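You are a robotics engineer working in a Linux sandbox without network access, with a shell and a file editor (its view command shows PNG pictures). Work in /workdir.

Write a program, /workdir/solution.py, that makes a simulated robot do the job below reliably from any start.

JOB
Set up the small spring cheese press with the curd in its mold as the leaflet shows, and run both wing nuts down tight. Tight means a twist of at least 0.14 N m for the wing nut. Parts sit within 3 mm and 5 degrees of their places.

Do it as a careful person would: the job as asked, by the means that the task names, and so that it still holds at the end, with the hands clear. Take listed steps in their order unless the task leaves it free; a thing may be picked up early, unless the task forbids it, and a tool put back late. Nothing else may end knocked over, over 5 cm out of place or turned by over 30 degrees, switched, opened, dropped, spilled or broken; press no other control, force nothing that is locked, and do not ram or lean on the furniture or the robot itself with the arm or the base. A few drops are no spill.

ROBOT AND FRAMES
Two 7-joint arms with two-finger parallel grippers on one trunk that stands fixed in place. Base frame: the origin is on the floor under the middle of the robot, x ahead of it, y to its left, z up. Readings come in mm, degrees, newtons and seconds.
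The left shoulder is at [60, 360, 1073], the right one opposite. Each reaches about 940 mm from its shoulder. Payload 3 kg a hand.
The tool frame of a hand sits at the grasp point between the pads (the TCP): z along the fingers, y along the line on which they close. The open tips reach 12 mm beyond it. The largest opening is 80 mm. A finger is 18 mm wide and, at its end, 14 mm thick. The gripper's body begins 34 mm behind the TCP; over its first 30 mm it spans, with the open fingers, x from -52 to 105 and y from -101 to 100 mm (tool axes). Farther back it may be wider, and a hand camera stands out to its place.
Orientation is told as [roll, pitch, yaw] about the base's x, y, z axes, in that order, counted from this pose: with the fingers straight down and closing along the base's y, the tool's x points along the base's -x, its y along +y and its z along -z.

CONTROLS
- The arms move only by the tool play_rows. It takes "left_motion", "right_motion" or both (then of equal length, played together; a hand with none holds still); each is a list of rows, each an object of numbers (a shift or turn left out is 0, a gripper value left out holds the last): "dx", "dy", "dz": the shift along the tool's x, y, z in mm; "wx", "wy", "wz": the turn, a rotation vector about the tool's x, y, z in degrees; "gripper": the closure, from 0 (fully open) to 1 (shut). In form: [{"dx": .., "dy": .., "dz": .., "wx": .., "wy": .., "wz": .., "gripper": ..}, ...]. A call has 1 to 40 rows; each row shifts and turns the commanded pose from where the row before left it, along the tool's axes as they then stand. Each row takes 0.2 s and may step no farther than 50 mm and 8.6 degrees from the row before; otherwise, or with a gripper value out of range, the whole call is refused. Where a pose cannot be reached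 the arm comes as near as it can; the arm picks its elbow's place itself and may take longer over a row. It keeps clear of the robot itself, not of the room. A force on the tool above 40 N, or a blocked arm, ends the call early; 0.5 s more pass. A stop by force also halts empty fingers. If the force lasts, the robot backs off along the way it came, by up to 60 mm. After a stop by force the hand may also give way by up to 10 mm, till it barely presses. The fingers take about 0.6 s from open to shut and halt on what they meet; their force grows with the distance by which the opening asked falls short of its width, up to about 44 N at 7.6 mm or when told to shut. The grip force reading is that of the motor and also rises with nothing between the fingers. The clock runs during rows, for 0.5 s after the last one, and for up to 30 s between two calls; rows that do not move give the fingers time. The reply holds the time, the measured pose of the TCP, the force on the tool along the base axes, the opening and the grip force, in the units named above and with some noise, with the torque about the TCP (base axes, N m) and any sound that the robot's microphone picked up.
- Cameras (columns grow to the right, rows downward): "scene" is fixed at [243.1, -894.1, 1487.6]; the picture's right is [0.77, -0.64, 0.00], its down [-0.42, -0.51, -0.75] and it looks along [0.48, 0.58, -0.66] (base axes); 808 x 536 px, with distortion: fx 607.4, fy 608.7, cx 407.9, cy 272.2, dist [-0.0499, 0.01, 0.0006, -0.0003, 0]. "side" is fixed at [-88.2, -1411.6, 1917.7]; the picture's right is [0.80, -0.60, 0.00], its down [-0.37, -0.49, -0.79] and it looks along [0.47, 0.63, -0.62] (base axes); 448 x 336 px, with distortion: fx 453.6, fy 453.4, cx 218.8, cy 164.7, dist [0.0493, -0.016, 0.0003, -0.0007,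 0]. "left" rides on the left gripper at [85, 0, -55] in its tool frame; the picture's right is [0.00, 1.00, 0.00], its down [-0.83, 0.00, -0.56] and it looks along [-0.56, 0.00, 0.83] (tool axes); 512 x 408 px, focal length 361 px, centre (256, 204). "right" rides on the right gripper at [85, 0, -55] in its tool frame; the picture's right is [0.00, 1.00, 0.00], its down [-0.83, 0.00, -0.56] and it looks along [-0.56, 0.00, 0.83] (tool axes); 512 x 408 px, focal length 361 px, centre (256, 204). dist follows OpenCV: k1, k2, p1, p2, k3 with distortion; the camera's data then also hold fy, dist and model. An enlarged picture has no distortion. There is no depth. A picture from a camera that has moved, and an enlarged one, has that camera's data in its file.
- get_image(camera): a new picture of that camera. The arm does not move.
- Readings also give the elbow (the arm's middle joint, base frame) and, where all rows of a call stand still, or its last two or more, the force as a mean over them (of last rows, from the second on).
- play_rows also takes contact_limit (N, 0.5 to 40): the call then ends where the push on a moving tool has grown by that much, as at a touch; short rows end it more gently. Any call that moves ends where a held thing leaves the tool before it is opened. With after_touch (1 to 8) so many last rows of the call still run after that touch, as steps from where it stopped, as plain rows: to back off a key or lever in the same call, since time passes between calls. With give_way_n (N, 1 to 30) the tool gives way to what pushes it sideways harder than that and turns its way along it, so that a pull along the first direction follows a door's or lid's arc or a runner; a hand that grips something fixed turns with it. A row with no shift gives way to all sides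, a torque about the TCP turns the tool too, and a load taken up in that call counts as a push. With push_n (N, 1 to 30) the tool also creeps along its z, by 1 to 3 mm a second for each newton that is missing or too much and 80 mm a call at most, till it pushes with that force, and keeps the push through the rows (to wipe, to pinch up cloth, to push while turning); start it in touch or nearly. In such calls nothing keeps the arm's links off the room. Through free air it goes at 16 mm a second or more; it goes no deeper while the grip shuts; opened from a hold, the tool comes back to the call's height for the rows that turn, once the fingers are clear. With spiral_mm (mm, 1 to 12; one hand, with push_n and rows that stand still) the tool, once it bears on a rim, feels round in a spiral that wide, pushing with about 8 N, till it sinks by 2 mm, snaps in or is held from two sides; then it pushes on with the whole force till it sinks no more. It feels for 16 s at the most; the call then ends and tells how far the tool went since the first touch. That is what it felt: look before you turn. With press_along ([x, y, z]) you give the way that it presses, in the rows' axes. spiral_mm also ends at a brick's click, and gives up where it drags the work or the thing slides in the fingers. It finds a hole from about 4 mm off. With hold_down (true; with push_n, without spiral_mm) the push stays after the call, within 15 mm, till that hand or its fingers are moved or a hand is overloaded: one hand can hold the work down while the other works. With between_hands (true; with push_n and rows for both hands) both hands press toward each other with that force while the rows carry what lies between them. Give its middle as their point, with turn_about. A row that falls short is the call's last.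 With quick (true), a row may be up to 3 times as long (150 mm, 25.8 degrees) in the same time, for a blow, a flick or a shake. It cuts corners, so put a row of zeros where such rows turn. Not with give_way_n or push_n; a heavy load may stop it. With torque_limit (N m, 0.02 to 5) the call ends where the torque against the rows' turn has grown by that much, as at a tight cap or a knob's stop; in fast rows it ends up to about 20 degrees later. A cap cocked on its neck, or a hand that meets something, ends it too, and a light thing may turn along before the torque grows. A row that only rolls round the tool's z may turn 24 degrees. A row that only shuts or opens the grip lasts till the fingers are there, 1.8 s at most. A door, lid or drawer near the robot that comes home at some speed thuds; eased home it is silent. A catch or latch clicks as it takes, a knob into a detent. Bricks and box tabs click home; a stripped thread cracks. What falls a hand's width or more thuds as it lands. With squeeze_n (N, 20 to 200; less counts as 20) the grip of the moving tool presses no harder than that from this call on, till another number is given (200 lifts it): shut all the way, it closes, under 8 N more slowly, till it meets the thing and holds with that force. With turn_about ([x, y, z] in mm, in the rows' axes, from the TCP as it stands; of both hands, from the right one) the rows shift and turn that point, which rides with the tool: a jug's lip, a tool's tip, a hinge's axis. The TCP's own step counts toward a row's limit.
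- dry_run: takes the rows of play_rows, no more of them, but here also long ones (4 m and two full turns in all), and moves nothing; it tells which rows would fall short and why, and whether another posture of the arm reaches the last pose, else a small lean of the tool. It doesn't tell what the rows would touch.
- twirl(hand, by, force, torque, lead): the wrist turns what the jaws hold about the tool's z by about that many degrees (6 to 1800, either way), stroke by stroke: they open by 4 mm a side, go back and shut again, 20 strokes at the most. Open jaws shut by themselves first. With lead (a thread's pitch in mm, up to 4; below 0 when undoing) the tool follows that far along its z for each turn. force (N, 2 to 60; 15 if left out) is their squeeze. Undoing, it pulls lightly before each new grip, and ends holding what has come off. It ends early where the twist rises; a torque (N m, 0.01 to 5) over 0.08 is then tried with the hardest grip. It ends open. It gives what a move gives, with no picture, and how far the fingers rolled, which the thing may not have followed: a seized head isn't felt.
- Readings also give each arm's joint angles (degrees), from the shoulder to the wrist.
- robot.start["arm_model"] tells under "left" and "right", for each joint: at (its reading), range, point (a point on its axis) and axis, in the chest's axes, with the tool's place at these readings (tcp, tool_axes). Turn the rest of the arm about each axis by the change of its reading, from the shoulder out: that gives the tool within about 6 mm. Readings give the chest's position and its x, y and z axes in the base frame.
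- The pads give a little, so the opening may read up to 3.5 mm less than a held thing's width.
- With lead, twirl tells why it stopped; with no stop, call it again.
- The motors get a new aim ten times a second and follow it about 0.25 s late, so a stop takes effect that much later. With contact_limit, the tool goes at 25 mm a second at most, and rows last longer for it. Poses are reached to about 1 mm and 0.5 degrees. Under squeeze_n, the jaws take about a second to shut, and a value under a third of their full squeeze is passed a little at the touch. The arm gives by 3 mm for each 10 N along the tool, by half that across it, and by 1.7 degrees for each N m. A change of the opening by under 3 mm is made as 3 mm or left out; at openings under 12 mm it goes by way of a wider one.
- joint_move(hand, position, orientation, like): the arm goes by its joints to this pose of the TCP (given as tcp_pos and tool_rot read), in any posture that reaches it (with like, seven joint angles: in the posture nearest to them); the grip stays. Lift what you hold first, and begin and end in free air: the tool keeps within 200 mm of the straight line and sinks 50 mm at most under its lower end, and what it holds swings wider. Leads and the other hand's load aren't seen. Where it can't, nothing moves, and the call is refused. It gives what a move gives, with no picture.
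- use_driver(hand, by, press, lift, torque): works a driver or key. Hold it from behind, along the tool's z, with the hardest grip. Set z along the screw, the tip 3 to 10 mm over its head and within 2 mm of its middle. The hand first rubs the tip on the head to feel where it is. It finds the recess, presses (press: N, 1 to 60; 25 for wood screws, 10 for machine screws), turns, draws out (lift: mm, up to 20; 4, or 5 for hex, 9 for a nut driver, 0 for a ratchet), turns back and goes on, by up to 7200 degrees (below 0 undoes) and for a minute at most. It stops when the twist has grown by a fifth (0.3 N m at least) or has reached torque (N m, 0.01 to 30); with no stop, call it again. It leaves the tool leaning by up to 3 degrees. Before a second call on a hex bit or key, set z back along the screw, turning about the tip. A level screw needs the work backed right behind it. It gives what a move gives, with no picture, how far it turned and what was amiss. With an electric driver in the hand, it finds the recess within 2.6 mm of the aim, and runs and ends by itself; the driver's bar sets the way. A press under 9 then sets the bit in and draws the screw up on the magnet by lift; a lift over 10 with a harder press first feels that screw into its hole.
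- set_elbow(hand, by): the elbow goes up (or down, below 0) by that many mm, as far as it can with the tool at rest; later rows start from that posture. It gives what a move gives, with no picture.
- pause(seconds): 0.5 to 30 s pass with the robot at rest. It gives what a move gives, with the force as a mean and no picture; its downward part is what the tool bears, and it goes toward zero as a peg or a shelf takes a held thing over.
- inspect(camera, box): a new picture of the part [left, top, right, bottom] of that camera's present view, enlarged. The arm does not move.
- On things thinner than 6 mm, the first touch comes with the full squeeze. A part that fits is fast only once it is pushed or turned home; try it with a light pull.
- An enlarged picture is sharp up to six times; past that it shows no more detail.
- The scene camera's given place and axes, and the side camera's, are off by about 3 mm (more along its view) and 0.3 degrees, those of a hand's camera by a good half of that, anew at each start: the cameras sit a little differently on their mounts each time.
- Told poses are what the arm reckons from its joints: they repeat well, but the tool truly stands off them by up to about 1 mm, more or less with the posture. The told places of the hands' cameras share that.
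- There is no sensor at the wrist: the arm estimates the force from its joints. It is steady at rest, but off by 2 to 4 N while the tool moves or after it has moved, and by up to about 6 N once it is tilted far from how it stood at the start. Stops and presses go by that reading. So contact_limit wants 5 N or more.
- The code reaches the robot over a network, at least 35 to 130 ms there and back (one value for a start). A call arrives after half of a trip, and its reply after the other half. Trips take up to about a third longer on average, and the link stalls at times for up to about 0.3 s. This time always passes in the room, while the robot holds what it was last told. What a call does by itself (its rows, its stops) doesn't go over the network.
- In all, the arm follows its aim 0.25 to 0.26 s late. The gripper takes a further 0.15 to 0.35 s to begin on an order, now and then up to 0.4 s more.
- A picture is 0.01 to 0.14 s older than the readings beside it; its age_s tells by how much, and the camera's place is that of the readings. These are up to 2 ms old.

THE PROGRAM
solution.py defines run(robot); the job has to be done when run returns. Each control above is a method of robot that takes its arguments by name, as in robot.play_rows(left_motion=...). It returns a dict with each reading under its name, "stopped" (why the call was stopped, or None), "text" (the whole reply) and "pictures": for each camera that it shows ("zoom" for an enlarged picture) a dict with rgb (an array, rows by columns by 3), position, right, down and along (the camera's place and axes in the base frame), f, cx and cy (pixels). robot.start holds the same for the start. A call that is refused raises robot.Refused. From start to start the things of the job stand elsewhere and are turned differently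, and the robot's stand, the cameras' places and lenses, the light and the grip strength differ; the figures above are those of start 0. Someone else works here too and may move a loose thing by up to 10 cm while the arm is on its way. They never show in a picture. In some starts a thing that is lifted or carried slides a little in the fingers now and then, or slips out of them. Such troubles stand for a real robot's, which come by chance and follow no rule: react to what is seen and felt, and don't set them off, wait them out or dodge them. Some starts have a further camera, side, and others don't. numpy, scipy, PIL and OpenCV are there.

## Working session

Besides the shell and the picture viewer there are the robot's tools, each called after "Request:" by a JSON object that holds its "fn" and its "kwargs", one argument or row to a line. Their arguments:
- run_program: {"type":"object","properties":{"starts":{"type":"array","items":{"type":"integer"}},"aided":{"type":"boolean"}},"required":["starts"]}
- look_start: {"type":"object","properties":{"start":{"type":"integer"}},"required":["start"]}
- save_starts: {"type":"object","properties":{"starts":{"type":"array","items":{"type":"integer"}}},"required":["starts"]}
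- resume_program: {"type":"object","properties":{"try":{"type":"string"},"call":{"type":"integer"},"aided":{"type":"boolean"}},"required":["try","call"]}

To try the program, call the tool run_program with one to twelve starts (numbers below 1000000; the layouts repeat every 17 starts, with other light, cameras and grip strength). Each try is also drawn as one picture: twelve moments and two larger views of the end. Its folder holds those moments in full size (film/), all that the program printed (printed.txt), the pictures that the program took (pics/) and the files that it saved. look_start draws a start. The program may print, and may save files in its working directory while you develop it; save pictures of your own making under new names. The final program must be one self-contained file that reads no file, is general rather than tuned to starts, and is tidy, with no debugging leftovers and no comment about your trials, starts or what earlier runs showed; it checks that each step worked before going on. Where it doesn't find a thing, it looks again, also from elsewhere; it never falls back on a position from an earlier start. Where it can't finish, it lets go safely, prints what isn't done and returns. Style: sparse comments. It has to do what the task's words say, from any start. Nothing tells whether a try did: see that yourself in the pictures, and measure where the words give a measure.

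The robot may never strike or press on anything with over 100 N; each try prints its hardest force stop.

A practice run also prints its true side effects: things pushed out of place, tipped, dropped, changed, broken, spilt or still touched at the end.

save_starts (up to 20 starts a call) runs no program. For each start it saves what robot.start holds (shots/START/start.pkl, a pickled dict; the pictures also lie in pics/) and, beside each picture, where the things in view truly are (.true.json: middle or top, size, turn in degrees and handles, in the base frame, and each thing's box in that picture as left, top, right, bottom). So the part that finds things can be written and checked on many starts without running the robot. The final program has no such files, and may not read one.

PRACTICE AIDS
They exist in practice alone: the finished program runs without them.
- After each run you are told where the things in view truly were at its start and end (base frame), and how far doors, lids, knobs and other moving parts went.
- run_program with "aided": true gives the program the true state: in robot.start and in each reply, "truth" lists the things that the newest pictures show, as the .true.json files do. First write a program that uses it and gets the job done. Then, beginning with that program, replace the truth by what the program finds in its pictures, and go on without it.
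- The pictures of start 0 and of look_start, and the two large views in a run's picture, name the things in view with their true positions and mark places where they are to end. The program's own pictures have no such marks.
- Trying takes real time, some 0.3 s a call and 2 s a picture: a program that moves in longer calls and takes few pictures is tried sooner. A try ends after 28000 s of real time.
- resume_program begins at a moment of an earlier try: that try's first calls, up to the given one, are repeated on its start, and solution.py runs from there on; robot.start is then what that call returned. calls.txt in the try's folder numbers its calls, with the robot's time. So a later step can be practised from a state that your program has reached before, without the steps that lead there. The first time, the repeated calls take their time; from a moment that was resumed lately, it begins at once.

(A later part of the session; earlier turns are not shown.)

```bash
cd /workdir; cat src/c_fit.py; cat dev/tail.py; cat dev/res.sh dev/mk.sh dev/run_all.py dev/lib.py dev/cp.py dev/ed.py
```

```text
# ---------------------------------------------------------------- edge fitting

# How much larger or smaller than its shape a thing may look.
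SWELL = 0.02


class Sight:
    """What a camera can see; covers are the shapes in its way, each with a pose and a margin."""

    def __init__(self, camera, f, centre, size, covers):
        self.camera, self.f, self.centre, self.size = camera, f, np.array(centre, float), np.array(size)
        self.eye = camera[:3, 3]
        self.covers = list(covers)

    def shift(self, by):
        self.camera = shifted(self.camera, by)
        self.eye = self.camera[:3, 3]

    def depth(self, points):
        return (points - self.eye) @ self.camera[:3, 2]

    def project(self, points):
        q = (points - self.eye) @ self.camera[:3, :3]
        return self.centre + self.f * q[..., :2] / np.maximum(q[..., 2:], 1.0)

    def inside(self, pixels, border=2):
        return ((pixels >= border) & (pixels <= self.size - 1 - border)).all(-1)

    def on_level(self, pixels, z):
        q = (np.asarray(pixels, float) - self.centre) / self.f
        rays = np.concatenate([q, np.ones_like(q[..., :1])], -1) @ self.camera[:3, :3].T
        return self.eye + rays * (z - self.eye[2]) / rays[..., 2:]

    def covered(self, points, extra=0.0):
        hidden = np.zeros(len(points), bool)
        for shape, T, margin in self.covers:
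            back = inverse(T)
            hidden |= shape.hides(apply(back, points), apply(back, self.eye), margin + extra)
        return hidden

    def sees(self, point):
        return bool(self.inside(self.project(point), 12)) and not self.covered(point[None], 4.0)[0]

    def outline(self, shape, T):
        """Edge points of a shape in the room and in the picture, with their normals there."""
        points, tangents = shape.edges(apply(inverse(T), self.eye))
        points, tangents = apply(T, points), tangents @ T[:3, :3].T
        pixels = self.project(points)
        keep = np.flatnonzero(self.inside(pixels) & ~self.covered(points))
        cells = np.round(pixels[keep] * self.depth(apply(T, shape.middle)) / self.f) @ (1, 1e4)
        keep = keep[np.unique(cells, return_index=True)[1]]
        points, pixels = points[keep], pixels[keep]
        along = unit(self.project(points + 0.1 * tangents[keep]) - pixels)
        return points, pixels, np.c_[-along[:, 1], along[:, 0]]


class View(Sight):
    def __init__(self, rgb, camera, f, centre, covers=()):
        super().__init__(camera, f, centre, rgb.shape[1::-1], covers)
        self.rgb = rgb
        mix = np.float32([[0.35, 0.5, 0.15], [1.6, -1.6, 0], [0.4, 0.4, -0.8]])
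        self.tones = np.log(rgb.astype(np.float32) + 14.0) @ mix.T
        self.tones -= np.median(self.tones[::4, ::4].reshape(-1, 3), axis=0)

    @functools.lru_cache(12)
    def slope(self, level):
        """Colour gradients at a blur of so many half octaves, in units of a just clear edge."""
        blur = 2 ** (level / 2)
        smooth = cv2.GaussianBlur(self.tones, (0, 0), blur)
        gx, gy = (cv2.Sobel(smooth, cv2.CV_32F, dx, 1 - dx, scale=blur / 3.2) for dx in (1, 0))
        usual = np.median(np.sqrt((gx[::4, ::4] ** 2 + gy[::4, ::4] ** 2).sum(-1)))
        clear = np.float32(0.03 + 1.5 * usual)
        return gx / clear, gy / clear


def sample(image, pixels):
    pixels = pixels.astype(np.float32)
    return cv2.remap(image, pixels[..., 0], pixels[..., 1], cv2.INTER_LINEAR, borderMode=cv2.BORDER_REPLICATE)


def nearby_edges(view, pixels, normals, scale, reach):
    """Offsets in mm and strengths of the picture's edges across each model point."""
    steps = np.linspace(-reach, reach, 31)
    line = pixels[:, None] + normals[:, None] * (steps * scale[:, None])[..., None]
    blur = max(max(0.12, reach / 9) * np.median(scale), 1.0)
    gx, gy = (sample(g, line) for g in view.slope(int(round(2 * np.log2(blur)))))
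    nx, ny = normals[:, 0, None, None], normals[:, 1, None, None]
    across = np.linalg.norm(gx * nx + gy * ny, axis=-1)
    along = np.linalg.norm(gy * nx - gx * ny, axis=-1)
    left, mid, right = across[:, :-2], across[:, 1:-1], across[:, 2:]
    peak = (mid >= left) & (mid > right)
    offsets = steps[1:-1] + np.where(peak, (right - left) / (2 * (2 * mid - left - right) + 1e-9), 0) * reach / 15
    power = mid ** 2
    return offsets, peak * power / (power + 1.0 + 6.0 * along[:, 1:-1] ** 2)


class Fit:
    """Draws a shape's edges onto those of the pictures; score runs from 0 to 1.

    loose says how far the pose may shift along and turn about the axes, slack how far off each camera may stand.
    """

    def __init__(self, shape, start, views, loose, slack=0.4, axes=np.eye(3)):
        self.shape, self.pose, self.views, self.axes = shape, start, views, axes
        self.spread = np.r_[loose[:3], np.radians(loose[3:]), SWELL, np.full(2 * len(views), slack if len(views) > 1 else 1e-3)]
        self.moved = np.zeros(len(self.spread))
        self.score = self.gain = 0.0

    def refine(self, *scales):
        for sigma in scales:
            self.step(sigma)
        return self

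    def step(self, sigma):
        middle = apply(self.pose, self.shape.middle)
        terms = []
        for i, view in enumerate(self.views):
            points, pixels, normals = view.outline(self.shape, self.pose)
            if len(points) < 8:
                continue
            scale = view.f / view.depth(points)
            way = np.c_[normals, -((pixels - view.centre) * normals).sum(1) / view.f] @ view.camera[:3, :3].T
            own, spokes = slice(7 + 2 * i, 9 + 2 * i), (pixels - view.project(middle)) / scale[:, None]
            J = np.zeros((len(points), len(self.moved)))
            J[:, :3], J[:, 3:6], J[:, own] = way @ self.axes, np.cross(points - middle, way) @ self.axes, normals
            J[:, 6] = dot(spokes, normals)
            expected = pixels + (self.moved[own] + self.moved[6] * spokes) * scale[:, None]
            terms.append((J, *nearby_edges(view, expected, normals, scale, 3.5 * sigma)))
        if not terms:
            self.score = self.gain = 0.0
            return
        J, offsets, strengths = (np.vstack(t) for t in zip(*terms))
        every = np.arange(len(J))
        step = np.zeros(len(self.moved))

        def votes(width):
            return strengths * np.exp(-0.5 * ((offsets - (J @ step)[:, None]) / width) ** 2)

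        for width in np.array([1.3, 1.1, 1.0, 0.9, 0.8, 0.7]) * sigma:
            vote = votes(width)
            best = vote.argmax(1)
            weight = vote[every, best] / (1.5 * sigma) ** 2
            step = np.linalg.solve((J.T * weight) @ J + np.diag(self.spread ** -2),
                                   J.T @ (weight * offsets[every, best]) - self.moved / self.spread ** 2)
        self.moved += step
        turned = Rotation.from_rotvec(self.axes @ step[3:6]).as_matrix()
        self.pose = shifted(rotated(self.pose, turned, middle), self.axes @ step[:3])
        self.score = float(votes(sigma).max(1).mean())
        self.gain = (self.score - 0.2) * len(J) ** 0.5 - 0.1 * ((self.moved / self.spread) ** 2).sum()


def best_fit(fits, scales, merit=lambda fit: fit.gain):
    """Refines many fits, keeping the better ones from scale to scale."""
    for sigma in scales:
        fits = sorted((fit.refine(sigma) for fit in fits), key=merit, reverse=True)[:max(4, len(fits) // 3)]
    return fits[0]


# ---- development harness
import time,pickle,os,traceback
np.set_printoptions(precision=2,suppress=True,linewidth=200)
LOG=open('log.txt','w'); T0=time.time(); NOW=[0]; LAST=[None]; COUNT=[0]
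def log(*a): print('%5.0f'%NOW[0],*a,file=LOG,flush=True)
def ps(T): return '%s y%.0f l%.1f'%(np.round(T[:3,3],1),bearing(T[:3,0]),lean(T))
def ts(T): return '%s y%.0f s%.1f'%(np.round(T[:3,3],1),wrap(twist(T)),slant(T))
def say(a,tag=''):
    r=a.reply; g=lambda k:r[a.side+'_'+k]
    extra=[l[:260] for l in r['text'].split('\n') if not l.startswith(('time','left','right','chest','truth'))]
    log('   ',tag,a.side[0],ts(a.tool),'err',np.round(a.tool[:3,3]-a.aim[:3,3],1),'F',g('wrist_force'),'M',g('moment')[2],'w',g('grip_width'),g('gripper_force'),'q',[int(v) for v in g('joint angles')],extra or '')
def packv(v):
    cov=[(next((k for k,s in SHAPES.items() if s is sh),None) or float(2*np.abs(sh.corners[:,1]).min()),T,m) for sh,T,m in v.covers]
    return dict(png=cv2.imencode('.png',v.rgb)[1],camera=v.camera,f=v.f,centre=v.centre,covers=cov)
def dump(tag,**k):
    COUNT[0]+=1; os.makedirs('d',exist_ok=True)
    k['views']=[packv(v) for v in k['views']]
    pickle.dump(k,open('d/%03d_%s.pkl'%(COUNT[0],tag.replace(' ','')),'wb')); return COUNT[0]
def hook(cls,name):
    def deco(f):
        old=getattr(cls,name) if not isinstance(cls,dict) else cls[name]
        new=lambda *a,**k:f(old,*a,**k)
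        if isinstance(cls,dict): cls[name]=new
        else: setattr(cls,name,new)
    return deco
@hook(Arm,'read')
def _(old,a,reply):
    old(a,reply); a.reply=reply; a.force=np.array(reply[a.side+'_wrist_force']); NOW[0]=reply['time']
    if reply['stopped'] or 'strokes' in reply: say(a,'STOP')
    for l in reply['text'].split('\n'):
        if 'sound' in l or 'heard' in l: log('SOUND',l[:150])
@hook(Arm,'raise_elbow')
def _(old,a):
    t=NOW[0]; q=a.reply[a.side+'_joint angles']; old(a)
    if NOW[0]!=t: log('    elbow raised from',[int(v) for v in q],'to',[int(v) for v in a.reply[a.side+'_joint angles']])
@hook(Arm,'calibrate')
def _(old,a,views):
    s=old(a,views); log('calibrated',a.side,a.mount,'%.2f'%s,'offset',a.offset); return s
@hook(Arm,'reaches')
def _(old,a,goals):
    ok=old(a,goals)
    if not ok: log('    no reach',a.side,[ts(g) for g in goals])
    return ok
@hook(globals(),'identify')
def _(old,kind,starts,views,coarsest=3.0,**k):
    LAST[0]=T,s=old(kind,starts,views,coarsest,**k)
    if coarsest<3: log('  seatfit #%d'%dump('seat_'+kind,kind=kind,before=starts[0],pose=T,score=s,views=views),kind,'%.2f'%s,ps(T))
    return LAST[0]
@hook(Looker,'recognise')
def _(old,w,thing,views,*a,**k):
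    before=thing.pose
    try: return old(w,thing,views,*a,**k)
    finally:
        T,s=LAST[0]; n=dump('rec_'+thing.kind,kind=thing.kind,before=before,pose=T,score=s,views=views,things=[(t.kind,t.pose) for t in w.scene.things],table=w.scene.table)
        log('  recognise #%d'%n,thing.kind,'%.2f'%s,ps(T),'mid',np.round(apply(T,thing.shape.middle),1),'moved',np.round(apply(T,thing.shape.middle)-apply(before,thing.shape.middle),1))
@hook(Looker,'look_round')
def _(old,w):
    old(w); log('table %.1f'%w.scene.table,'real %.0f'%(time.time()-T0))
    for t in w.scene.things: log('  have',t.kind,np.round(t.middle),'l%.0f y%.0f'%(lean(t.pose),bearing(t.pose[:3,0])))
    return True
@hook(Looker,'search')
def _(old,w,kind,near=None):
    log('SEARCH',kind,near); return old(w,kind,near)
BF=[None]
@hook(globals(),'best_fit')
def _(old,*a,**k):
    BF[0]=old(*a,**k); return BF[0]
@hook(Handler,'feel')
def _(old,w,arm):
    before=arm.load; BF[0]=None
    try: return old(w,arm)
    finally:
      if BF[0]:
        fit=BF[0]; new=arm.load; mid=fit.shape.middle
        n=dump('feel_'+arm.held.kind,kind=arm.held.kind,before=arm.tool@before,pose=arm.tool@np.diag([1,arm.squash,1,1])@new,tool=arm.tool,score=fit.score,views=fit.views)
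        log('  feel #%d'%n,arm.held.kind,'%.2f'%fit.score,'shift',apply(new,mid)-apply(before,mid),'turn',rotvec(new[:3,:3]@before[:3,:3].T).round(1),'w',arm.width,arm.squeeze)
@hook(Handler,'find_guide')
def _(old,w,arm,guide,axes):
    BF[0]=None
    try: return old(w,arm,guide,axes)
    finally:
        if BF[0]:
            fit=BF[0]; n=dump('guide_'+guide.kind,kind=guide.kind,before=guide.pose,pose=fit.pose,score=fit.score,views=fit.views)
            log('  guide #%d'%n,guide.kind,'%.2f'%fit.score,ps(fit.pose),'moved',(fit.pose-guide.pose)[:3,3],'HELD' if arm.held else '')
@hook(Handler,'close_on')
def _(old,w,thing,grasp):
    r=old(w,thing,grasp)
    if thing.kind=='curd': log('  CURD',r,grasp.arm.width,grasp.arm.squeeze)
    return r
@hook(Handler,'confirm')
def _(old,w,thing,views):
    b=thing.middle; old(w,thing,views); dump('conf_'+thing.kind,kind=thing.kind,before=thing.pose,pose=thing.pose,score=0,views=views); log('  confirm moved',thing.middle-b)
@hook(Planner,'onward_from')
def _(old,p,grasps):
    t=time.time(); g,r=old(p,grasps)
    log('  plan',p.thing.kind,'n%d'%len(grasps),'none' if not g else '%s grasp %.1f %s open %.0f -> %s %.1f %s fall %.1f lean %.0f'%(g.arm.side,g.cost,ts(g.tool),g.opening,'final' if r.final else 'stage',r.cost,ts(r.tool),r.fall,lean(r.tool@g.load)),'%.1fs'%(time.time()-t))
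    return g,r
@hook(Arm,'grip')
def _(old,a,width,**k):
    r=old(a,width,**k)
    if width<79: say(a,'grip %.1f'%width)
    return r
@hook(Arm,'lower')
def _(old,a,level,*b,**k):
    r=old(a,level,*b,**k); log('    lowered',r,'%.1f over the level'%(a.tool[2,3]-level),'F',a.force); return r
@hook(Handler,'recover')
def _(old,w,trouble,search):
    log('TROUBLE',trouble); return old(w,trouble,search)
@hook(Assembler,'check_seat')
def _(old,w,thing,rod,arm=None):
    try: return old(w,thing,rod,arm)
    finally: log('  seated',thing.placed,thing.kind,(thing.pose-w.seat(thing.kind,rod))[:3,3],'lean %.1f'%lean(thing.pose))
def checkpoint(w,name):
    w.arms[0].read(w.arms[0].robot.pause(seconds=0.5))
    sc=dict(w.scene.__dict__,things=[{k:v for k,v in t.__dict__.items() if k!='shape'} for t in w.scene.things])
    arms=[{k:v for k,v in a.__dict__.items() if k not in('robot','held')}|{'held':w.scene.things.index(a.held) if a.held else None} for a in w.arms]
    pickle.dump((sc,arms),open('cp_%s.pkl'%name,'wb')); log('CHECKPOINT',name,'time',NOW[0],'real %.0f'%(time.time()-T0))
def restore(robot,path):
    sc,arms=pickle.load(open(path,'rb'))
    w=Assembler.__new__(Assembler); w.scene=Scene.__new__(Scene); w.scene.__dict__=sc
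    things=[]
    for d in sc['things']:
        t=Thing(d['kind'],d['pose']); t.__dict__.update(d); things.append(t)
    w.scene.things=things; w.arms=[]
    for d in arms:
        a=Arm.__new__(Arm); a.__dict__=d; a.robot=robot; a.held=None if d['held'] is None else things[d['held']]; w.arms.append(a)
    return w
@hook(Planner,'shove')
def _(old,p):
    t=time.time(); r=old(p); log('  SHOVE',p.thing.kind,r and (r[0].side,ts(r[1]),ts(r[2])),'%.1fs'%(time.time()-t)); return r
@hook(globals(),'best_haul')
def _(old,scene,arms,doubt):
    t=time.time(); p=old(scene,arms,doubt); log('  haul from cost %.1f'%site_costs(scene,arms,scene.base.pose[None])[0],p is not None and (ps(p[0]),ps(p[-1]),'%.1f'%site_costs(scene,arms,p[-1:])[0]),'%.1fs'%(time.time()-t)); return p
START=int(os.getcwd().split('start')[-1].split('_')[0]) if 'start' in os.getcwd() else -1
STEPS=[('look',lambda w:w.look_round()),('base',lambda w:w.bring_base())]+[(k,lambda w,k=k:w.install(k)) for k in ('dish','mold','curd','follower','pusher','bar')]
STEPS+=[(k+str(r),lambda w,k=k,r=r:w.install(k,r)) for k in ('cup','spring','washer','nut') for r in (0,1)]+[('tight%d'%r,lambda w,r=r:w.tighten(r)) for r in (0,1)]
def flow(w,after=None,upto=None):
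    names=[n for n,_ in STEPS]
    try:
        for n,f in STEPS[names.index(after)+1 if after else 0:names.index(upto)+1 if upto else None]:
            log('==',n); f(w); checkpoint(w,n)
    except Exception: log(traceback.format_exc()); print(traceback.format_exc()[-300:])
    w.withdraw(); import resource; print('real %.0f sim %.0f cpu %.0f rss %d'%(time.time()-T0,NOW[0],time.process_time(),resource.getrusage(0).ru_maxrss//1024))
@hook(Assembler,'follow_press')
def _(old,w):
    g=old(w); log('  PRESS turned %.1f'%g); return g
Handler.deadline=3000
@hook(Arm,'play')
def _(old,a,rows,**k):
    T=a.tool; r=old(a,rows,**k)
    if 'push_n' in k or 'torque_limit' in k or list(rows[0])==['wz']: log('    TURN %.0f sank %.1f'%((twist(T)-twist(a.tool)+90)%360-90,T[2,3]-a.tool[2,3]),'M',a.reply[a.side+'_moment'][2],'F',a.force,'w',a.width,a.reply[a.side+'_gripper_force'],a.stopped and a.stopped[:90])
    return r
@hook(Arm,'follow')
def _(old,a,poses,**k):
    r=old(a,poses,**k)
    if r and not k and (length(a.tool[:3,3]-a.aim[:3,3])>4 or apart(a.tool,a.aim)>3): say(a,'SHORT %.1f deg'%apart(a.tool,a.aim))
    return r
# res.sh run checkpoint [upto]: build a solution that resumes there, print the call number
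sh dev/mk.sh <<X
def run(robot):
    flow(restore(robot,'/workdir/runs/$1/cp_$2.pkl'),'$2',$([ -n "$3" ] && echo "'$3'" || echo None))
X
t=$(grep "CHECKPOINT $2 " runs/$1/log.txt | awk '{print $5}'); grep " $t s pause" runs/$1/calls.txt
# usage: sh dev/mk.sh [extra files...] ; stdin is appended
cat /workdir/src/[a-y]_*.py /workdir/dev/tail.py "$@" - > /workdir/solution.py; python3 -m py_compile /workdir/solution.py
def run(robot):
    flow(Assembler(robot))
import glob,sys,pickle
sys.path.insert(0,'/workdir/dev')
for _f in sorted(glob.glob('/workdir/src/[a-y]_*.py')): exec(compile(open(_f).read(),_f,'exec'))
from sheet import sheet
def mkview(c,covers=()):
    cam=pose(c['position'],Rotation.from_matrix(np.c_[c['right'],c['down'],c['along']]).as_matrix())
    return View(c['rgb'],cam,c['f'],(c['cx']-0.5,c['cy']-0.5),covers)
def overlay(v,items,shift=(0,0),k=1):
    im=v.rgb[...,::-1].copy()
    if k!=1: im=cv2.resize(im,None,fx=k,fy=k,interpolation=cv2.INTER_CUBIC)
    for shape,T in items:
        P,u,n=v.outline(shape,T)
        if not len(P): continue
        u=u+np.array(shift)*(v.f/v.depth(P))[:,None]
        for a in (u+0.5)*k-0.5: cv2.circle(im,(int(a[0]*16),int(a[1]*16)),16,(0,255,0),-1,cv2.LINE_AA,4)
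    return im
def unpack(d): return View(d['rgb'],d['camera'],d['f'],d['centre'],[(fingers(round(d["width"])),d['tool'],0.7)])
from truth import truth
KIND={'cheese mold':'mold','drained curd':'curd','maple follower':'follower','oak crossbar':'bar','press spring':'spring','spring cup':'cup','spring press base':'base','walnut pusher':'pusher','whey dish':'dish','wide washer':'washer','wing nut':'nut','cheese mold board':'mold board','curd board':'curd board'}
def unpack2(p,mount):
    tool=p['camera']@inverse(CAMERA)
    return View(p['rgb'],shifted(p['camera'],tool[:3,:3]@mount),p['f'],p['centre'],[(fingers(round(p["width"])),tool,0.7)])
def survey_views(s):
    d=pickle.load(open(f'/workdir/data/s{s}.pkl','rb'))
    return [unpack2(p,d['mount'][p['side']]) for p in d['survey']]
def unpackv(p):
    cov=[(SHAPES[k] if isinstance(k,str) else fingers(round(k)),T,m) for k,T,m in p['covers']]
    return View(cv2.imdecode(p['png'],1),p['camera'],p['f'],p['centre'],cov)
def load(path):
    d=pickle.load(open(path,'rb')); d['views']=[unpackv(v) for v in d['views']]; return d
def ps(T): return '%s y%.0f l%.1f'%(np.round(T[:3,3],1),bearing(T[:3,0]),lean(T))
def ts(T): return '%s y%.0f s%.1f'%(np.round(T[:3,3],1),wrap(twist(T)),slant(T))
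np.set_printoptions(precision=2,suppress=True,linewidth=200)
import sys; sys.path.insert(0,'/workdir/dev')
from sim0 import *
def fromcp(run,name):
    sc,arms=pickle.load(open(f'/workdir/runs/{run}/cp_{name}.pkl','rb'))
    w=Assembler.__new__(Assembler); w.robot=None; w.scene=Scene.__new__(Scene); w.scene.__dict__=sc
    things=[]
    for d in sc['things']:
        t=Thing(d['kind'],d['pose']); t.__dict__.update(d); things.append(t)
    w.scene.things=things; w.arms=[]
    for d in arms:
        a=Arm.__new__(Arm); a.__dict__=d; a.robot=None; a.held=None if d['held'] is None else things[d['held']]; w.arms.append(a)
    return w
def draw(scene,pts=(),path='/tmp/show.png'):
    t=scene.terrain().maps[0]-scene.table
    im=np.uint8(np.clip(60+np.sqrt(t.clip(0,200))*14,0,255)); im=cv2.cvtColor(im,cv2.COLOR_GRAY2BGR); im[scene.top==0,1]//=2
    for p in pts: cv2.circle(im,tuple(np.int32(p[:2]-scene.origin)),3,(0,0,255),-1)
    im=np.ascontiguousarray(im.transpose(1,0,2)[::-1,::-1]); cv2.imwrite(path,im)
import os
os.chdir('/workdir')
def sub(p,a,b,n=1):
    s=open(p).read(); assert a in s,(p,a); open(p,'w').write(s.replace(a,b) if n==0 else s.replace(a,b,n))
def cut(p,a,b,new):
    s=open(p).read(); i=s.index(a); j=s.index(b,i) if b else len(s); open(p,'w').write(s[:i]+new+s[j:])
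import glob
A,B,C,D,E,F,G,H,I=sorted(glob.glob('src/[a-i]_*.py'))
```

```bash
cd /workdir; sed -n 1,400p src/e_find.py | sed -n '95,302p'; ls runs | tail -30
```

```text
        top = (closed != 2)[60:-60, 60:-60].astype(np.uint8)
        cold = cv2.medianBlur(((tones[..., 1] < -0.2) | (tones[..., 2] < -0.2)).astype(np.uint8), 7)
        for patch in cv2.findContours(cold, cv2.RETR_EXTERNAL, cv2.CHAIN_APPROX_SIMPLE)[0]:
            if patch[:, 0, 0].max() > self.size[0] - 12 and len(patch) > 20:
                cv2.fillConvexPoly(top, cv2.convexHull(patch), 0)
        return distance_inside(top)

    def by_colour(self, kind, z):
        like = np.clip(likeness(kind, self.layer(z)[..., :3]) / 0.3 - 0.4, 0, 1)
        size = SHAPES[kind].radius
        return cv2.GaussianBlur(like, (0, 0), size / 2) - cv2.GaussianBlur(like, (0, 0), size * 1.2)

    def by_edges(self, kind, z, yaw):
        shape = SHAPES[kind]
        cell = 1 + int(shape.radius / 45)
        edges = cv2.resize(self.layer(z)[..., 3:], None, fx=1 / cell, fy=1 / cell, interpolation=cv2.INTER_AREA)
        points, tangents = shape.edges(2000 * UP)
        top = np.abs(points[:, 2] - RIMS[kind][0]) < 2
        points, tangents = (a[top] @ turn(UP, yaw).T for a in (points, tangents))
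        half = int(np.abs(points[:, :2]).max() / cell) + 3
        kernel = np.zeros((2 * half + 1, 2 * half + 1, 2), np.float32)
        doubled = 2 * np.arctan2(tangents[:, 0], -tangents[:, 1])
        x, y = np.round(points[:, :2] / cell + half).astype(int).T
        np.add.at(kernel, (y, x), np.c_[np.cos(doubled), np.sin(doubled)] / len(points))
        kernel = cv2.GaussianBlur(kernel, (0, 0), 0.6)
        match = sum(cv2.filter2D(edges[..., i], -1, kernel[..., i], borderType=cv2.BORDER_CONSTANT) for i in (0, 1))
        return cv2.resize(match, tuple(self.size))

    def spots(self, kind, table):
        """The likely places for a kind of thing, best first: point, turn, the floor if that is told, and strength."""
        shape = SHAPES[kind]
        rim, floors = RIMS.get(kind, (0, []))
        yaws = [0] if shape.round else range(-180, 0, 3)
        maps = [((self.by_edges(kind, table + floor + rim, yaw), table + floor + rim, yaw, table + floor)
                 for floor in floors for yaw in yaws)]
        if kind in COLOURS:
            z = table + 6 + 0.6 * shape.height
            maps.append([(self.by_colour(kind, z), z, 0, None)])
        gap = int(min(0.8 * shape.radius, 40))
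        peaks = []
        for strength, z, yaw, floor in itertools.chain(*maps):
            highest = strength == cv2.dilate(strength, np.ones((gap, gap), np.uint8))
            for y, x in np.argwhere(highest & (strength > 0.1)):
                peaks.append((-strength[y, x], np.r_[self.origin + [x, y], z], yaw, floor))
        kept = []
        for strength, point, yaw, floor in sorted(peaks, key=lambda p: p[0]):
            if all(length((point - other)[:2]) > gap for other in kept):
                kept.append(point)
                yield point, yaw, floor, -strength


def colour_middle(kind, point, views):
    """The middle of the patch of a kind's colour near a point."""
    reach = 1.6 * SHAPES[kind].radius
    cells = point + np.stack(np.meshgrid(*2 * [np.linspace(-reach, reach, 41)], [0]), -1).reshape(-1, 3)
    like = np.mean([np.clip(likeness(kind, sample(v.tones, v.project(cells)[None])[0]) / 0.3 - 0.4, 0, 1) for v in views], axis=0)
    for _ in range(4):
        weight = like ** 2 * np.exp(-((cells - point) ** 2).sum(1) / (0.8 * reach) ** 2) + 1e-6
        point = weight @ cells / weight.sum()
    return point


def resting_poses(kind, point, floors, yaw=0.0):
    """The ways in which a thing may rest with its middle over a point."""
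    shape = SHAPES[kind]
    for tilt, floor in itertools.product(LEANS.get(kind, [0]), floors):
        if kind not in LEANS or (shape.round and tilt % 180 == 0):
            yaws = [yaw]
        else:
            yaws = range(0, 360 if tilt % 180 else 180, 30 if tilt > 45 or not shape.round else 60)
        for R in (turn(UP, y) @ turn([1, 0, 0], tilt) for y in yaws):
            position = np.r_[point[:2], 0] - R @ shape.middle
            position[2] = floor - (shape.corners @ R.T)[:, 2].min() if tilt else floor
            yield pose(position, R)


def lowest(kind, T):
    return apply(T, SHAPES[kind].corners)[:, 2].min()


def identify(kind, starts, views, coarsest=3.0, floor=-np.inf, shaded=False):
    """The best pose of a thing from several guesses, and how well the pictures bear it out."""
    def overlap(fit):
        return 1.0 if shaded else colour_overlap(kind, fit.pose, views)

    def merit(fit):
        sunk = max(floor - 1.5 - lowest(kind, fit.pose), 0)
        return max(fit.gain, 0.01) * overlap(fit) * (1.15 if lean(fit.pose) < 45 else 1) / (1 + sunk)
    pixel = min(v.depth(starts[0][:3, 3]) / v.f for v in views)
    scales = [s for s in (3.0, 2.0, 1.2, 0.7, 0.4, 0.25) if 0.6 * pixel < s <= coarsest]
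    height = 0.02 if kind == 'base' else 1.2 if np.isfinite(floor) else 3
    loose = np.multiply((8, 8, height, 0.001, 0.001, 12) if kind in PLATFORMS else (8, 8, height, 8, 8, 12), coarsest / 3)
    starts = [raised(T, max(floor - lowest(kind, T), 0)) for T in starts]
    best = best_fit([Fit(SHAPES[kind], T, views, loose) for T in starts], scales, merit)
    return best.pose, best.score * overlap(best) ** 0.5


class Terrain:
    """The height of everything on the table, one cell to the mm."""

    def __init__(self, origin, ground, things):
        tops = np.zeros_like(ground)
        for corners in sorted((apply(t.pose, s.corners) for t in things for s in t.shape.solids), key=lambda c: c[:, 2].max()):
            outline = cv2.convexHull(np.int32(16 * (corners[:, :2] - origin)))
            cv2.fillConvexPoly(tops, outline, float(corners[:, 2].max()), shift=4)
        self.origin, self.maps = origin, {0: np.maximum(tops, ground)}

    def height(self, points, margin=0):
        """The greatest height within a margin of each point."""
        if margin not in self.maps:
            square = round(0.41 * margin)
            grown = cv2.dilate(self.maps[0], np.ones((2 * square + 1,) * 2, np.uint8))
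            self.maps[margin] = cv2.dilate(grown, cv2.getStructuringElement(cv2.MORPH_CROSS, (3, 3)), iterations=margin - square)
        return look_up(self.maps[margin], self.origin, points)

    def gap(self, points, margin):
        return (points[..., 2] - self.height(points, margin)).min(-1)

    def headroom(self, arm, tools, widths, margin=0):
        """How far each tool pose could sink before the hand or the arm met something."""
        tips, links = np.vstack([fingers(round(w)).skin(4) for w in widths]), arm.links(tools)
        return np.min([self.gap(apply_all(tools, tips), 2 + margin), self.gap(apply_all(tools, PALM.skin(12)), 7 + margin) - 2,
                       self.gap(links, 35) - 58, self.gap(links, 60) - 30], axis=0)


class Scene:
    """What is known to stand on the table."""

    def __init__(self, mosaic):
        self.things, self.reserved = [], []
        self.table = float(mosaic.sharpest_level(range(650, 850, 3))) - BOARD
        self.origin, self.top = mosaic.origin, mosaic.table_top(self.table)
        # The leaflet and whatever else lies beyond the bare top count as a steep bank.
        behind = np.arange(self.top.shape[1]) > np.argwhere(self.top > 0)[:, 1].mean()
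        self.bank = np.float32(np.minimum(2.5 * distance_inside(self.top == 0), 200) * behind)

    def inland(self, points):
        return look_up(self.top, self.origin, points)

    def on_table(self, T):
        return pose(np.r_[T[:2, 3], self.table], turn(UP, bearing(T[:3, 0])))

    def level(self):
        """Corrects the table's height by the things that have been seen from close by."""
        close = [t for t in self.things if t.kind in HARD_TO_SEE]
        gaps = [min(lowest(t.kind, t.pose) - self.floors(t.middle, 12), key=abs) for t in close]
        rise = np.clip(np.median(gaps + [0.5]), -3, 3)
        self.table += rise
        for thing in self.things:
            thing.pose = raised(thing.pose, 0 if thing in close else rise)

    def all(self, kind):
        return [t for t in self.things if t.kind == kind]

    def loose(self, kind):
        return [t for t in self.all(kind) if not t.placed]

    def missing(self):
        return [kind for kind in STOCK if len(self.all(kind)) < STOCK[kind]]

    def placed(self, kind, rod):
        return next((t for t in self.all(kind) if t.placed and (rod is None or self.nearest_rod(t) == rod)), None)

    def nearest_rod(self, thing):
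        return int(apply(inverse(self.base.pose), thing.middle)[0] > 0) if STOCK[thing.kind] == 2 else None

    @property
    def base(self):
        return self.all('base')[0]

    def rod(self, index):
        return Thing('rod', self.base.pose @ pose([*RODS[index], ROD_TOP]))

    def move_press(self, move):
        for thing in self.things:
            if thing.placed or thing is self.base:
                thing.pose = move @ thing.pose

    def terrain(self, without=(), also=()):
        return Terrain(self.origin, self.bank + np.float32(self.table), [t for t in self.things if t not in without] + list(also))

    def covers(self, point, without=()):
        return [(t.shape, t.pose, -0.8) for t in self.things
                if t not in without and length(t.middle - point) < t.shape.radius + 90]

    def floors(self, point, spread):
        """The heights of what lies under and round a point."""
        column = np.r_[point[:2], self.table] + np.vstack([np.zeros((1, 3)), ring(spread, 0, count=8)[0]])
        heights = np.full(len(column), self.table)
        for thing in self.things:
            if thing.kind in PLATFORMS:
                top = thing.pose[2, 3] + RIMS[thing.kind][0]
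                heights[thing.distance(column + (top - 6 - self.table) * UP) < 0] = top
        return heights

    def candidates(self, kind, mosaic, count):
        """Poses and scores of things of a kind that are not known yet, best first."""
        shape = SHAPES[kind]
        free = (spot for spot in mosaic.spots(kind, self.table)
                if self.inland(spot[0]) > 6 and not any(t.claims(kind, spot[0]) for t in self.things))
        found = []
        for point, yaw, floor, strength in itertools.islice(free, count):
            views = sorted((v for v in mosaic.views if v.sees(point)), key=lambda v: length((v.eye - point)[:2]))
            if views:
                floors = [floor] if floor else np.unique(self.floors(point, 0.6 * shape.radius))
                T, score = identify(kind, list(resting_poses(kind, point, floors, yaw)), views[:3 if shape.radius < 60 else 5])
                found.append((score * strength, T, score))
        return [f[1:] for f in sorted(found, key=lambda f: -f[0])]
026_start3
026_start4
026_start5
026_start6
026_start7
026_start8
027_start19
027_start2
027_start20
027_start3
027_start6
027_start8
028_start43
028_start44
028_start45
029_start34
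029_start39
029_start41
029_start46
029_start47
029_start48
029_start49
029_start50
029_start62
030_start34
030_start39
030_start41
030_start46
030_start47
030_start50
```

```bash
cd /workdir; for r in 030_start50 030_start47; do echo "#### $r"; awk '/== nut0/{f=1} f' runs/$r/log.txt | grep -v "no reach\|elbow" | cut -c1-190 | head -48; done
```

```text
#### 030_start50
  824 == nut0
  824   plan nut n18 right grasp 1.8 [ 651.3 -493.7  771.9] y19 s13.1 open 52 -> stage 1.2 [ 665.7 -493.   772.8] y45 s16.0 fall 0.0 lean 96 1.2s
  824   plan nut n18 right grasp 1.8 [ 651.3 -493.7  771.9] y19 s13.1 open 52 -> stage 1.2 [ 665.7 -493.   772.8] y45 s16.0 fall 0.0 lean 96 1.3s
  832   recognise #89 nut 0.61 [ 641.7 -497.   771.2] y109 l125.6 mid [ 649.6 -494.3  765.2] moved [-0.1 -0.1 -0.3]
  832   plan nut n15 right grasp 0.6 [ 650.9 -493.8  771.5] y19 s9.6 open 52 -> stage 1.3 [ 665.5 -493.2  772.6] y45 s20.0 fall 0.4 lean 96 1.3s
  836   confirm moved [-0.03  0.06 -0.15]
  838     grip 52.5 r [ 650.7 -493.   824.5] y19 s9.3 err [-0.2  0.8  1.7] F [-0.3, -0.1, 0.2] M 0.09 w 51.9 0.0 q [4, 34, -16, 108, 6, 46, -34] 
  844     lowered True 0.1 over the level F [-1.3 -0.6  0.9]
  846     grip 0.0 r [ 650.6 -493.4  771.5] y20 s9.9 err [-0.3  0.4  1.1] F [-1.0, 0.1, 1.0] M 0.13 w 38.1 16.3 q [2, 41, -14, 105, 7, 42, -35] 
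  848   feel #91 nut 0.79 shift [ 0.06  0.02 -0.22] turn [ 0.2 -0.4 -0.3] w 38.1 16.2
  848   plan nut n1 right grasp 0.0 [ 650.8 -493.6  797.2] y20 s9.9 open 0 -> stage 1.3 [ 666.9 -493.4  772.6] y90 s16.0 fall 0.0 lean 99 0.9s
  848   plan nut n1 right grasp 0.0 [ 650.8 -493.6  797.2] y20 s9.9 open 0 -> stage 1.3 [ 666.9 -493.4  772.6] y90 s16.0 fall 0.0 lean 99 0.9s
  855   feel #92 nut 0.82 shift [ 0.21 -0.02 -0.16] turn [-0.  -0.  -0.1] w 38.1 16.0
  858     lowered True -0.1 over the level F [-1.1 -0.3  2.1]
  860     grip 47.1 r [ 666.7 -493.2  772.5] y90 s16.1 err [-0.2 -0.   1. ] F [-1.0, -0.4, 1.8] M -0.15 w 47.1 0.0 q [-25, 41, 10, 105, 13, 38, -117] 
  865   recognise #93 nut 0.64 [ 663.7 -503.6  765.8] y180 l91.0 mid [ 663.7 -493.3  765.6] moved [-2.9 -1.4 -0.8]
  865   plan nut n54 right grasp 0.9 [ 663.7 -492.7  770.3] y90 s1.0 open 52 -> stage 1.0 [ 667.4 -492.3  771.2] y-45 s0.0 fall 0.0 lean 92 0.9s
  865   plan nut n54 right grasp 0.9 [ 663.7 -492.7  770.3] y90 s1.0 open 52 -> stage 1.0 [ 667.4 -492.3  771.2] y-45 s0.0 fall 0.0 lean 92 0.8s
  872   recognise #94 nut 0.69 [ 663.6 -503.7  765.9] y180 l90.7 mid [ 663.6 -493.4  765.7] moved [-0.1 -0.1  0.1]
  872   plan nut n55 right grasp 0.7 [ 663.6 -492.8  770.3] y90 s1.3 open 52 -> stage 1.0 [ 666.9 -491.1  771.1] y90 s0.0 fall 0.0 lean 92 2.0s
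  876   confirm moved [ 0.03  0.14 -0.1 ]
  878     grip 52.5 r [ 663.5 -492.8  820.9] y90 s1.0 err [-0.2 -0.1  1.6] F [-0.6, -0.6, 0.4] M -0.04 w 52.6 0.0 q [-15, 33, 2, 111, -1, 35, -101] 
  881     lowered True -0.0 over the level F [-1.4  0.6  1.7]
  884     grip 0.0 r [ 663.7 -492.4  769.5] y90 s1.0 err [-0.   0.2  0.8] F [-1.0, 0.7, 1.4] M 0.0 w 36.7 15.9 q [-14, 39, 1, 110, 0, 30, -102] 
  885   feel #96 nut 0.78 shift [-0.07 -0.06 -0.04] turn [0.1 0.2 0.1] w 36.7 15.9
  885   plan nut n1 right grasp 0.0 [ 663.4 -492.4  795.3] y90 s1.0 open 0 -> stage 1.1 [ 667.1 -491.   770.4] y75 s0.0 fall 0.3 lean 92 1.0s
  885   plan nut n1 right grasp 0.0 [ 663.4 -492.4  795.3] y90 s1.0 open 0 -> stage 1.1 [ 667.1 -491.   770.4] y75 s0.0 fall 0.3 lean 92 1.0s
  889   feel #97 nut 0.77 shift [-0.09  0.01  0.11] turn [-0.  -0.1  0. ] w 36.7 16.5
  892     lowered True 0.2 over the level F [-1.1  0.7  1.8]
  893     grip 45.7 r [ 667.1 -490.6  771.1] y75 s0.1 err [0.  0.5 1.3] F [-1.0, 0.5, 2.1] M 0.06 w 45.8 0.2 q [-10, 39, -1, 109, 1, 31, -88] 
  899   recognise #98 nut 0.72 [ 664.6 -501.9  766.2] y166 l90.8 mid [ 667.1 -492.   766.1] moved [ 0.2 -0.6 -0.9]
  899   plan nut n65 right grasp 0.6 [ 667.3 -491.4  770.6] y75 s1.2 open 52 -> stage 1.1 [ 667.1 -492.5  771. ] y-75 s0.0 fall 0.0 lean 92 1.6s
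  899   plan nut n65 right grasp 0.6 [ 667.3 -491.4  770.6] y75 s1.2 open 52 -> stage 1.1 [ 667.1 -492.5  771. ] y-75 s0.0 fall 0.0 lean 92 2.0s
  907   recognise #99 nut 0.72 [ 664.4 -501.8  765.9] y166 l90.8 mid [ 667.  -491.8  765.8] moved [-0.1  0.1 -0.3]
  907   plan nut n61 right grasp 0.5 [ 667.2 -491.3  770.3] y75 s1.2 open 52 -> stage 1.0 [ 667.4 -491.3  771.1] y45 s0.0 fall 0.0 lean 92 1.0s
  910   confirm moved [0.04 0.05 0.  ]
  912     grip 52.5 r [ 667.4 -491.1  820.7] y75 s1.2 err [0.3 0.1 1.2] F [-0.4, -0.2, 1.5] M -0.15 w 52.8 0.1 q [-11, 33, 0, 111, 2, 35, -89] 
  918     lowered True 0.0 over the level F [-1.5  0.2  0.6]
  919     grip 0.0 r [ 667.  -491.1  771.7] y75 s1.1 err [-0.2  0.3  2.5] F [-1.5, 0.4, 2.9] M -0.01 w 36.3 17.9 q [-11, 39, 0, 109, 2, 31, -89] 
  920     STOP r [ 666.9 -491.   791.3] y75 s1.0 err [-0.3  0.4 -2.9] F [-0.6, 0.2, 2.2] M -0.06 w 22.9 0.0 q [-11, 37, 0, 110, 2, 33, -89] ['stopped in row 3 (right hand): the held thing le
  920 TROUBLE stopped in row 3 (right hand): the held thing left the tool; the commanded pose is now the measured one
  925     grip 45.3 r [ 666.8 -491.   791.4] y75 s1.1 err [-0.1  0.   0.1] F [-1.4, 0.1, 1.7] M -0.16 w 45.8 0.1 q [-11, 37, 0, 110, 2, 33, -89] 
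  928 SEARCH nut [ 664.07 -501.62  757.84]
  944   recognise #101 nut 0.70 [ 663.1 -499.7  766. ] y175 l91.0 mid [ 664.2 -489.4  765.8] moved [-0.2  0.3  0.6]
  944   plan nut n60 right grasp 0.7 [ 664.2 -488.8  770.3] y84 s1.0 open 52 -> stage 1.1 [ 667.4 -348.3  771. ] y-45 s0.0 fall 0.0 lean 92 1.0s
  944   plan nut n60 right grasp 0.7 [ 664.2 -488.8  770.3] y84 s1.0 open 52 -> stage 1.1 [ 667.4 -348.3  771. ] y-45 s0.0 fall 0.0 lean 92 0.9s
  950   recognise #102 nut 0.68 [ 663.2 -499.4  765.7] y174 l90.7 mid [ 664.3 -489.2  765.5] moved [ 0.1  0.3 -0.3]
  950   plan nut n54 right grasp 1.0 [ 664.3 -488.6  770.3] y84 s1.3 open 52 -> stage 1.0 [ 667.2 -492.1  771.7] y-45 s4.0 fall 0.0 lean 88 0.9s
#### 030_start47
  906 == nut0
  906   plan nut n23 left grasp 1.7 [668.1 -71.7 760.2] y-81 s1.1 open 52 -> final 0.7 [ 629.1 -167.9  917.6] y9 s0.0 fall 0.0 lean 0 0.0s
  916   guide #92 rod 0.45 [ 628.5 -167.3  904.8] y-6 l0.0 moved [-0.59  0.57  0.71] 
  916   plan nut n21 left grasp 1.2 [668.1 -71.7 760.2] y-81 s1.1 open 52 -> final 0.5 [ 628.5 -167.3  918.3] y9 s0.0 fall 0.0 lean 0 0.0s
  924   recognise #93 nut 0.45 [667.5 -71.9 744.9] y10 l0.3 mid [667.5 -71.9 755.2] moved [-0.5 -0.   0.1]
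  924   plan nut n22 left grasp 0.2 [667.5 -71.8 760.4] y-80 s0.3 open 52 -> final 0.5 [ 628.5 -167.3  918.3] y9 s0.0 fall 0.0 lean 0 0.0s
  927   confirm moved [-0.07  0.03  0.09]
  930     grip 52.5 l [668.3 -71.1 810.5] y-81 s0.0 err [0.8 0.7 0. ] F [-0.3, 1.0, -0.7] M 0.07 w 51.7 0.1 q [27, 54, 10, 73, -11, 52, -39] 
  935     lowered True -0.3 over the level F [-1.3 -1.1 -3. ]
  937     grip 0.0 l [667.7 -71.9 760.2] y-81 s0.6 err [ 1.   1.  -0.9] F [-1.3, -0.9, -2.9] M 0.3 w 37.7 17.4 q [28, 60, 10, 72, -11, 48, -39] 
  938   feel #95 nut 0.68 shift [-0.01 -0.05  0.23] turn [-0.1  0.2  0.3] w 37.7 17.3
  938   plan nut n1 left grasp 0.0 [667.3 -72.3 785.7] y-81 s0.5 open 0 -> final 0.5 [ 628.6 -167.2  918.3] y9 s0.3 fall 0.0 lean 0 0.0s
  938   plan nut n1 left grasp 0.0 [667.3 -72.3 785.7] y-81 s0.5 open 0 -> final 0.5 [ 628.6 -167.2  918.3] y9 s0.3 fall 0.0 lean 0 0.0s
  946   feel #96 nut 0.72 shift [-0.25 -0.01  0.24] turn [ 0.2 -0.1 -0.2] w 37.7 16.7
  948     STOP l [ 628.2 -167.6  919.5] y9 s0.7 err [-0.2 -0.3 -0.5] F [-1.1, -1.2, 0.6] M 0.13 w 37.7 17.1 q [44, 52, -2, 59, 1, 67, 51] ["stopped in row 4 (left hand): the force on the too
  948     lowered False 0.9 over the level F [-1.1 -1.2  0.6]
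  954     TURN 200 sank 1.5 M 0.31 F [-5.5  1.5  5.7] w 37.7 17.4 None
  956     grip 46.7 l [ 627.5 -167.6  917.8] y169 s0.1 err [ 0.   0.  -0.2] F [0.3, -1.3, -0.3] M 0.27 w 46.9 0.0 q [26, 56, 29, 60, -25, 69, -138] 
  963   seatfit #97 nut 0.49 [ 627.  -167.7  903.3] y80 l1.0
  963   seated True nut [0.   0.   0.48] lean 1.0
  966 CHECKPOINT nut0 time 965.9 real 1098
  966 == nut1
  966   plan nut n28 right grasp 4.0 [ 680.4 -625.4  757.9] y54 s0.0 open 28 -> stage 1.2 [ 689.2 -563.7  771.5] y-45 s0.0 fall 0.0 lean 90 1.8s
  966   plan nut n28 right grasp 4.0 [ 680.4 -625.4  757.9] y54 s0.0 open 28 -> stage 1.2 [ 689.2 -563.7  771.5] y-45 s0.0 fall 0.0 lean 90 1.6s
  981   recognise #98 nut 0.60 [ 686.7 -629.9  753.3] y-126 l89.9 mid [ 678.4 -623.9  753.3] moved [ 0.5 -0.3  0.4]
  981   plan nut n28 right grasp 2.7 [ 680.9 -625.7  758.3] y54 s0.1 open 28 -> stage 1.2 [ 689.2 -563.7  771.5] y-45 s0.0 fall 0.0 lean 90 2.4s
  986   confirm moved [-0.11 -0.09  0.01]
  989     grip 28.4 r [ 680.7 -626.2  807.7] y54 s0.4 err [-0.2 -0.5  1.1] F [0.2, 0.5, -0.4] M 0.03 w 29.9 0.0 q [-13, 43, -10, 96, 10, 41, -83] 
  995     lowered True 0.2 over the level F [0. 0. 1.]
 1001     grip 0.0 r [ 680.3 -626.3  758.5] y54 s0.4 err [-0.5 -0.4  1.5] F [0.0, -0.1, 1.1] M -0.12 w 13.6 18.2 q [-15, 48, -8, 94, 11, 37, -84] 
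 1002   feel #100 nut 0.71 shift [-0.72  0.06  0.29] turn [ 1.8  0.5 -0.1] w 13.6 18.5
 1002   plan nut n1 right grasp 0.0 [ 680.6 -626.3  783.4] y54 s0.3 open 0 -> stage 1.2 [ 688.2 -562.7  772. ] y-45 s0.0 fall 0.0 lean 92 0.9s
 1002   plan nut n1 right grasp 0.0 [ 680.6 -626.3  783.4] y54 s0.3 open 0 -> stage 1.2 [ 688.2 -562.7  772. ] y-45 s0.0 fall 0.0 lean 92 0.9s
 1012   feel #101 nut 0.64 shift [-0.09  0.15  0.03] turn [-0.3  0.1 -0.9] w 13.6 18.4
 1018     lowered True -0.3 over the level F [-0.9  0.   0.5]
 1019     grip 22.6 r [ 688.1 -562.9  771.5] y-46 s0.2 err [ 0.1  0.1 -0.6] F [0.4, 0.5, 0.5] M -0.17 w 22.4 0.0 q [-8, 45, -10, 99, 12, 36, 20] 
 1026   recognise #102 nut 0.61 [ 685.8 -570.8  765.5] y141 l90.2 mid [ 692.2 -562.8  765.4] moved [ 0.7 -1.  -0.7]
 1026   plan nut n54 right grasp 1.9 [ 690.9 -565.6  771.4] y-38 s8.0 open 28 -> stage 1.1 [ 701.3 -551.9  772.5] y-30 s4.0 fall 0.0 lean 90 1.4s
 1026   plan nut n54 right grasp 1.9 [ 690.9 -565.6  771.4] y-38 s8.0 open 28 -> stage 1.1 [ 701.3 -551.9  772.5] y-30 s4.0 fall 0.0 lean 90 1.4s
 1033   recognise #103 nut 0.62 [ 685.9 -570.7  765. ] y141 l90.1 mid [ 692.4 -562.7  765. ] moved [ 0.1  0.1 -0.5]
 1033   plan nut n42 right grasp 1.9 [ 691.  -565.5  771.3] y-39 s8.0 open 28 -> stage 1.1 [ 694.  -547.8  772.9] y135 s4.0 fall 0.0 lean 90 1.3s
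 1037   confirm moved [ 0.1  -0.1  -0.35]
 1041     grip 28.4 r [ 691.2 -565.2  818.6] y-39 s7.7 err [0.2 0.3 0.3] F [-0.5, 1.5, -0.5] M 0.01 w 27.5 0.0 q [-11, 42, -8, 92, 10, 52, 13] 
 1045     lowered True -0.4 over the level F [-0.8 -0.4  2.1]
 1051     grip 0.0 r [ 690.8 -565.1  770.8] y-39 s7.7 err [-0.3  0.5 -0.3] F [-1.0, -0.4, 2.6] M -0.06 w 13.9 17.9 q [-11, 48, -7, 91, 11, 48, 13] 
 1052   feel #105 nut 0.66 shift [-0.25  0.05  0.28] turn [ 1.  -0.9 -0. ] w 13.9 18.3
 1052   plan nut n1 right grasp 0.0 [ 691.1 -565.4  795.7] y-39 s7.7 open 0 -> stage 1.1 [ 690.  -552.7  772.9] y0 s4.0 fall 0.0 lean 91 1.0s
 1052   plan nut n1 right grasp 0.0 [ 691.1 -565.4  795.7] y-39 s7.7 open 0 -> stage 1.1 [ 690.  -552.7  772.9] y0 s4.0 fall 0.0 lean 91 0.9s
```

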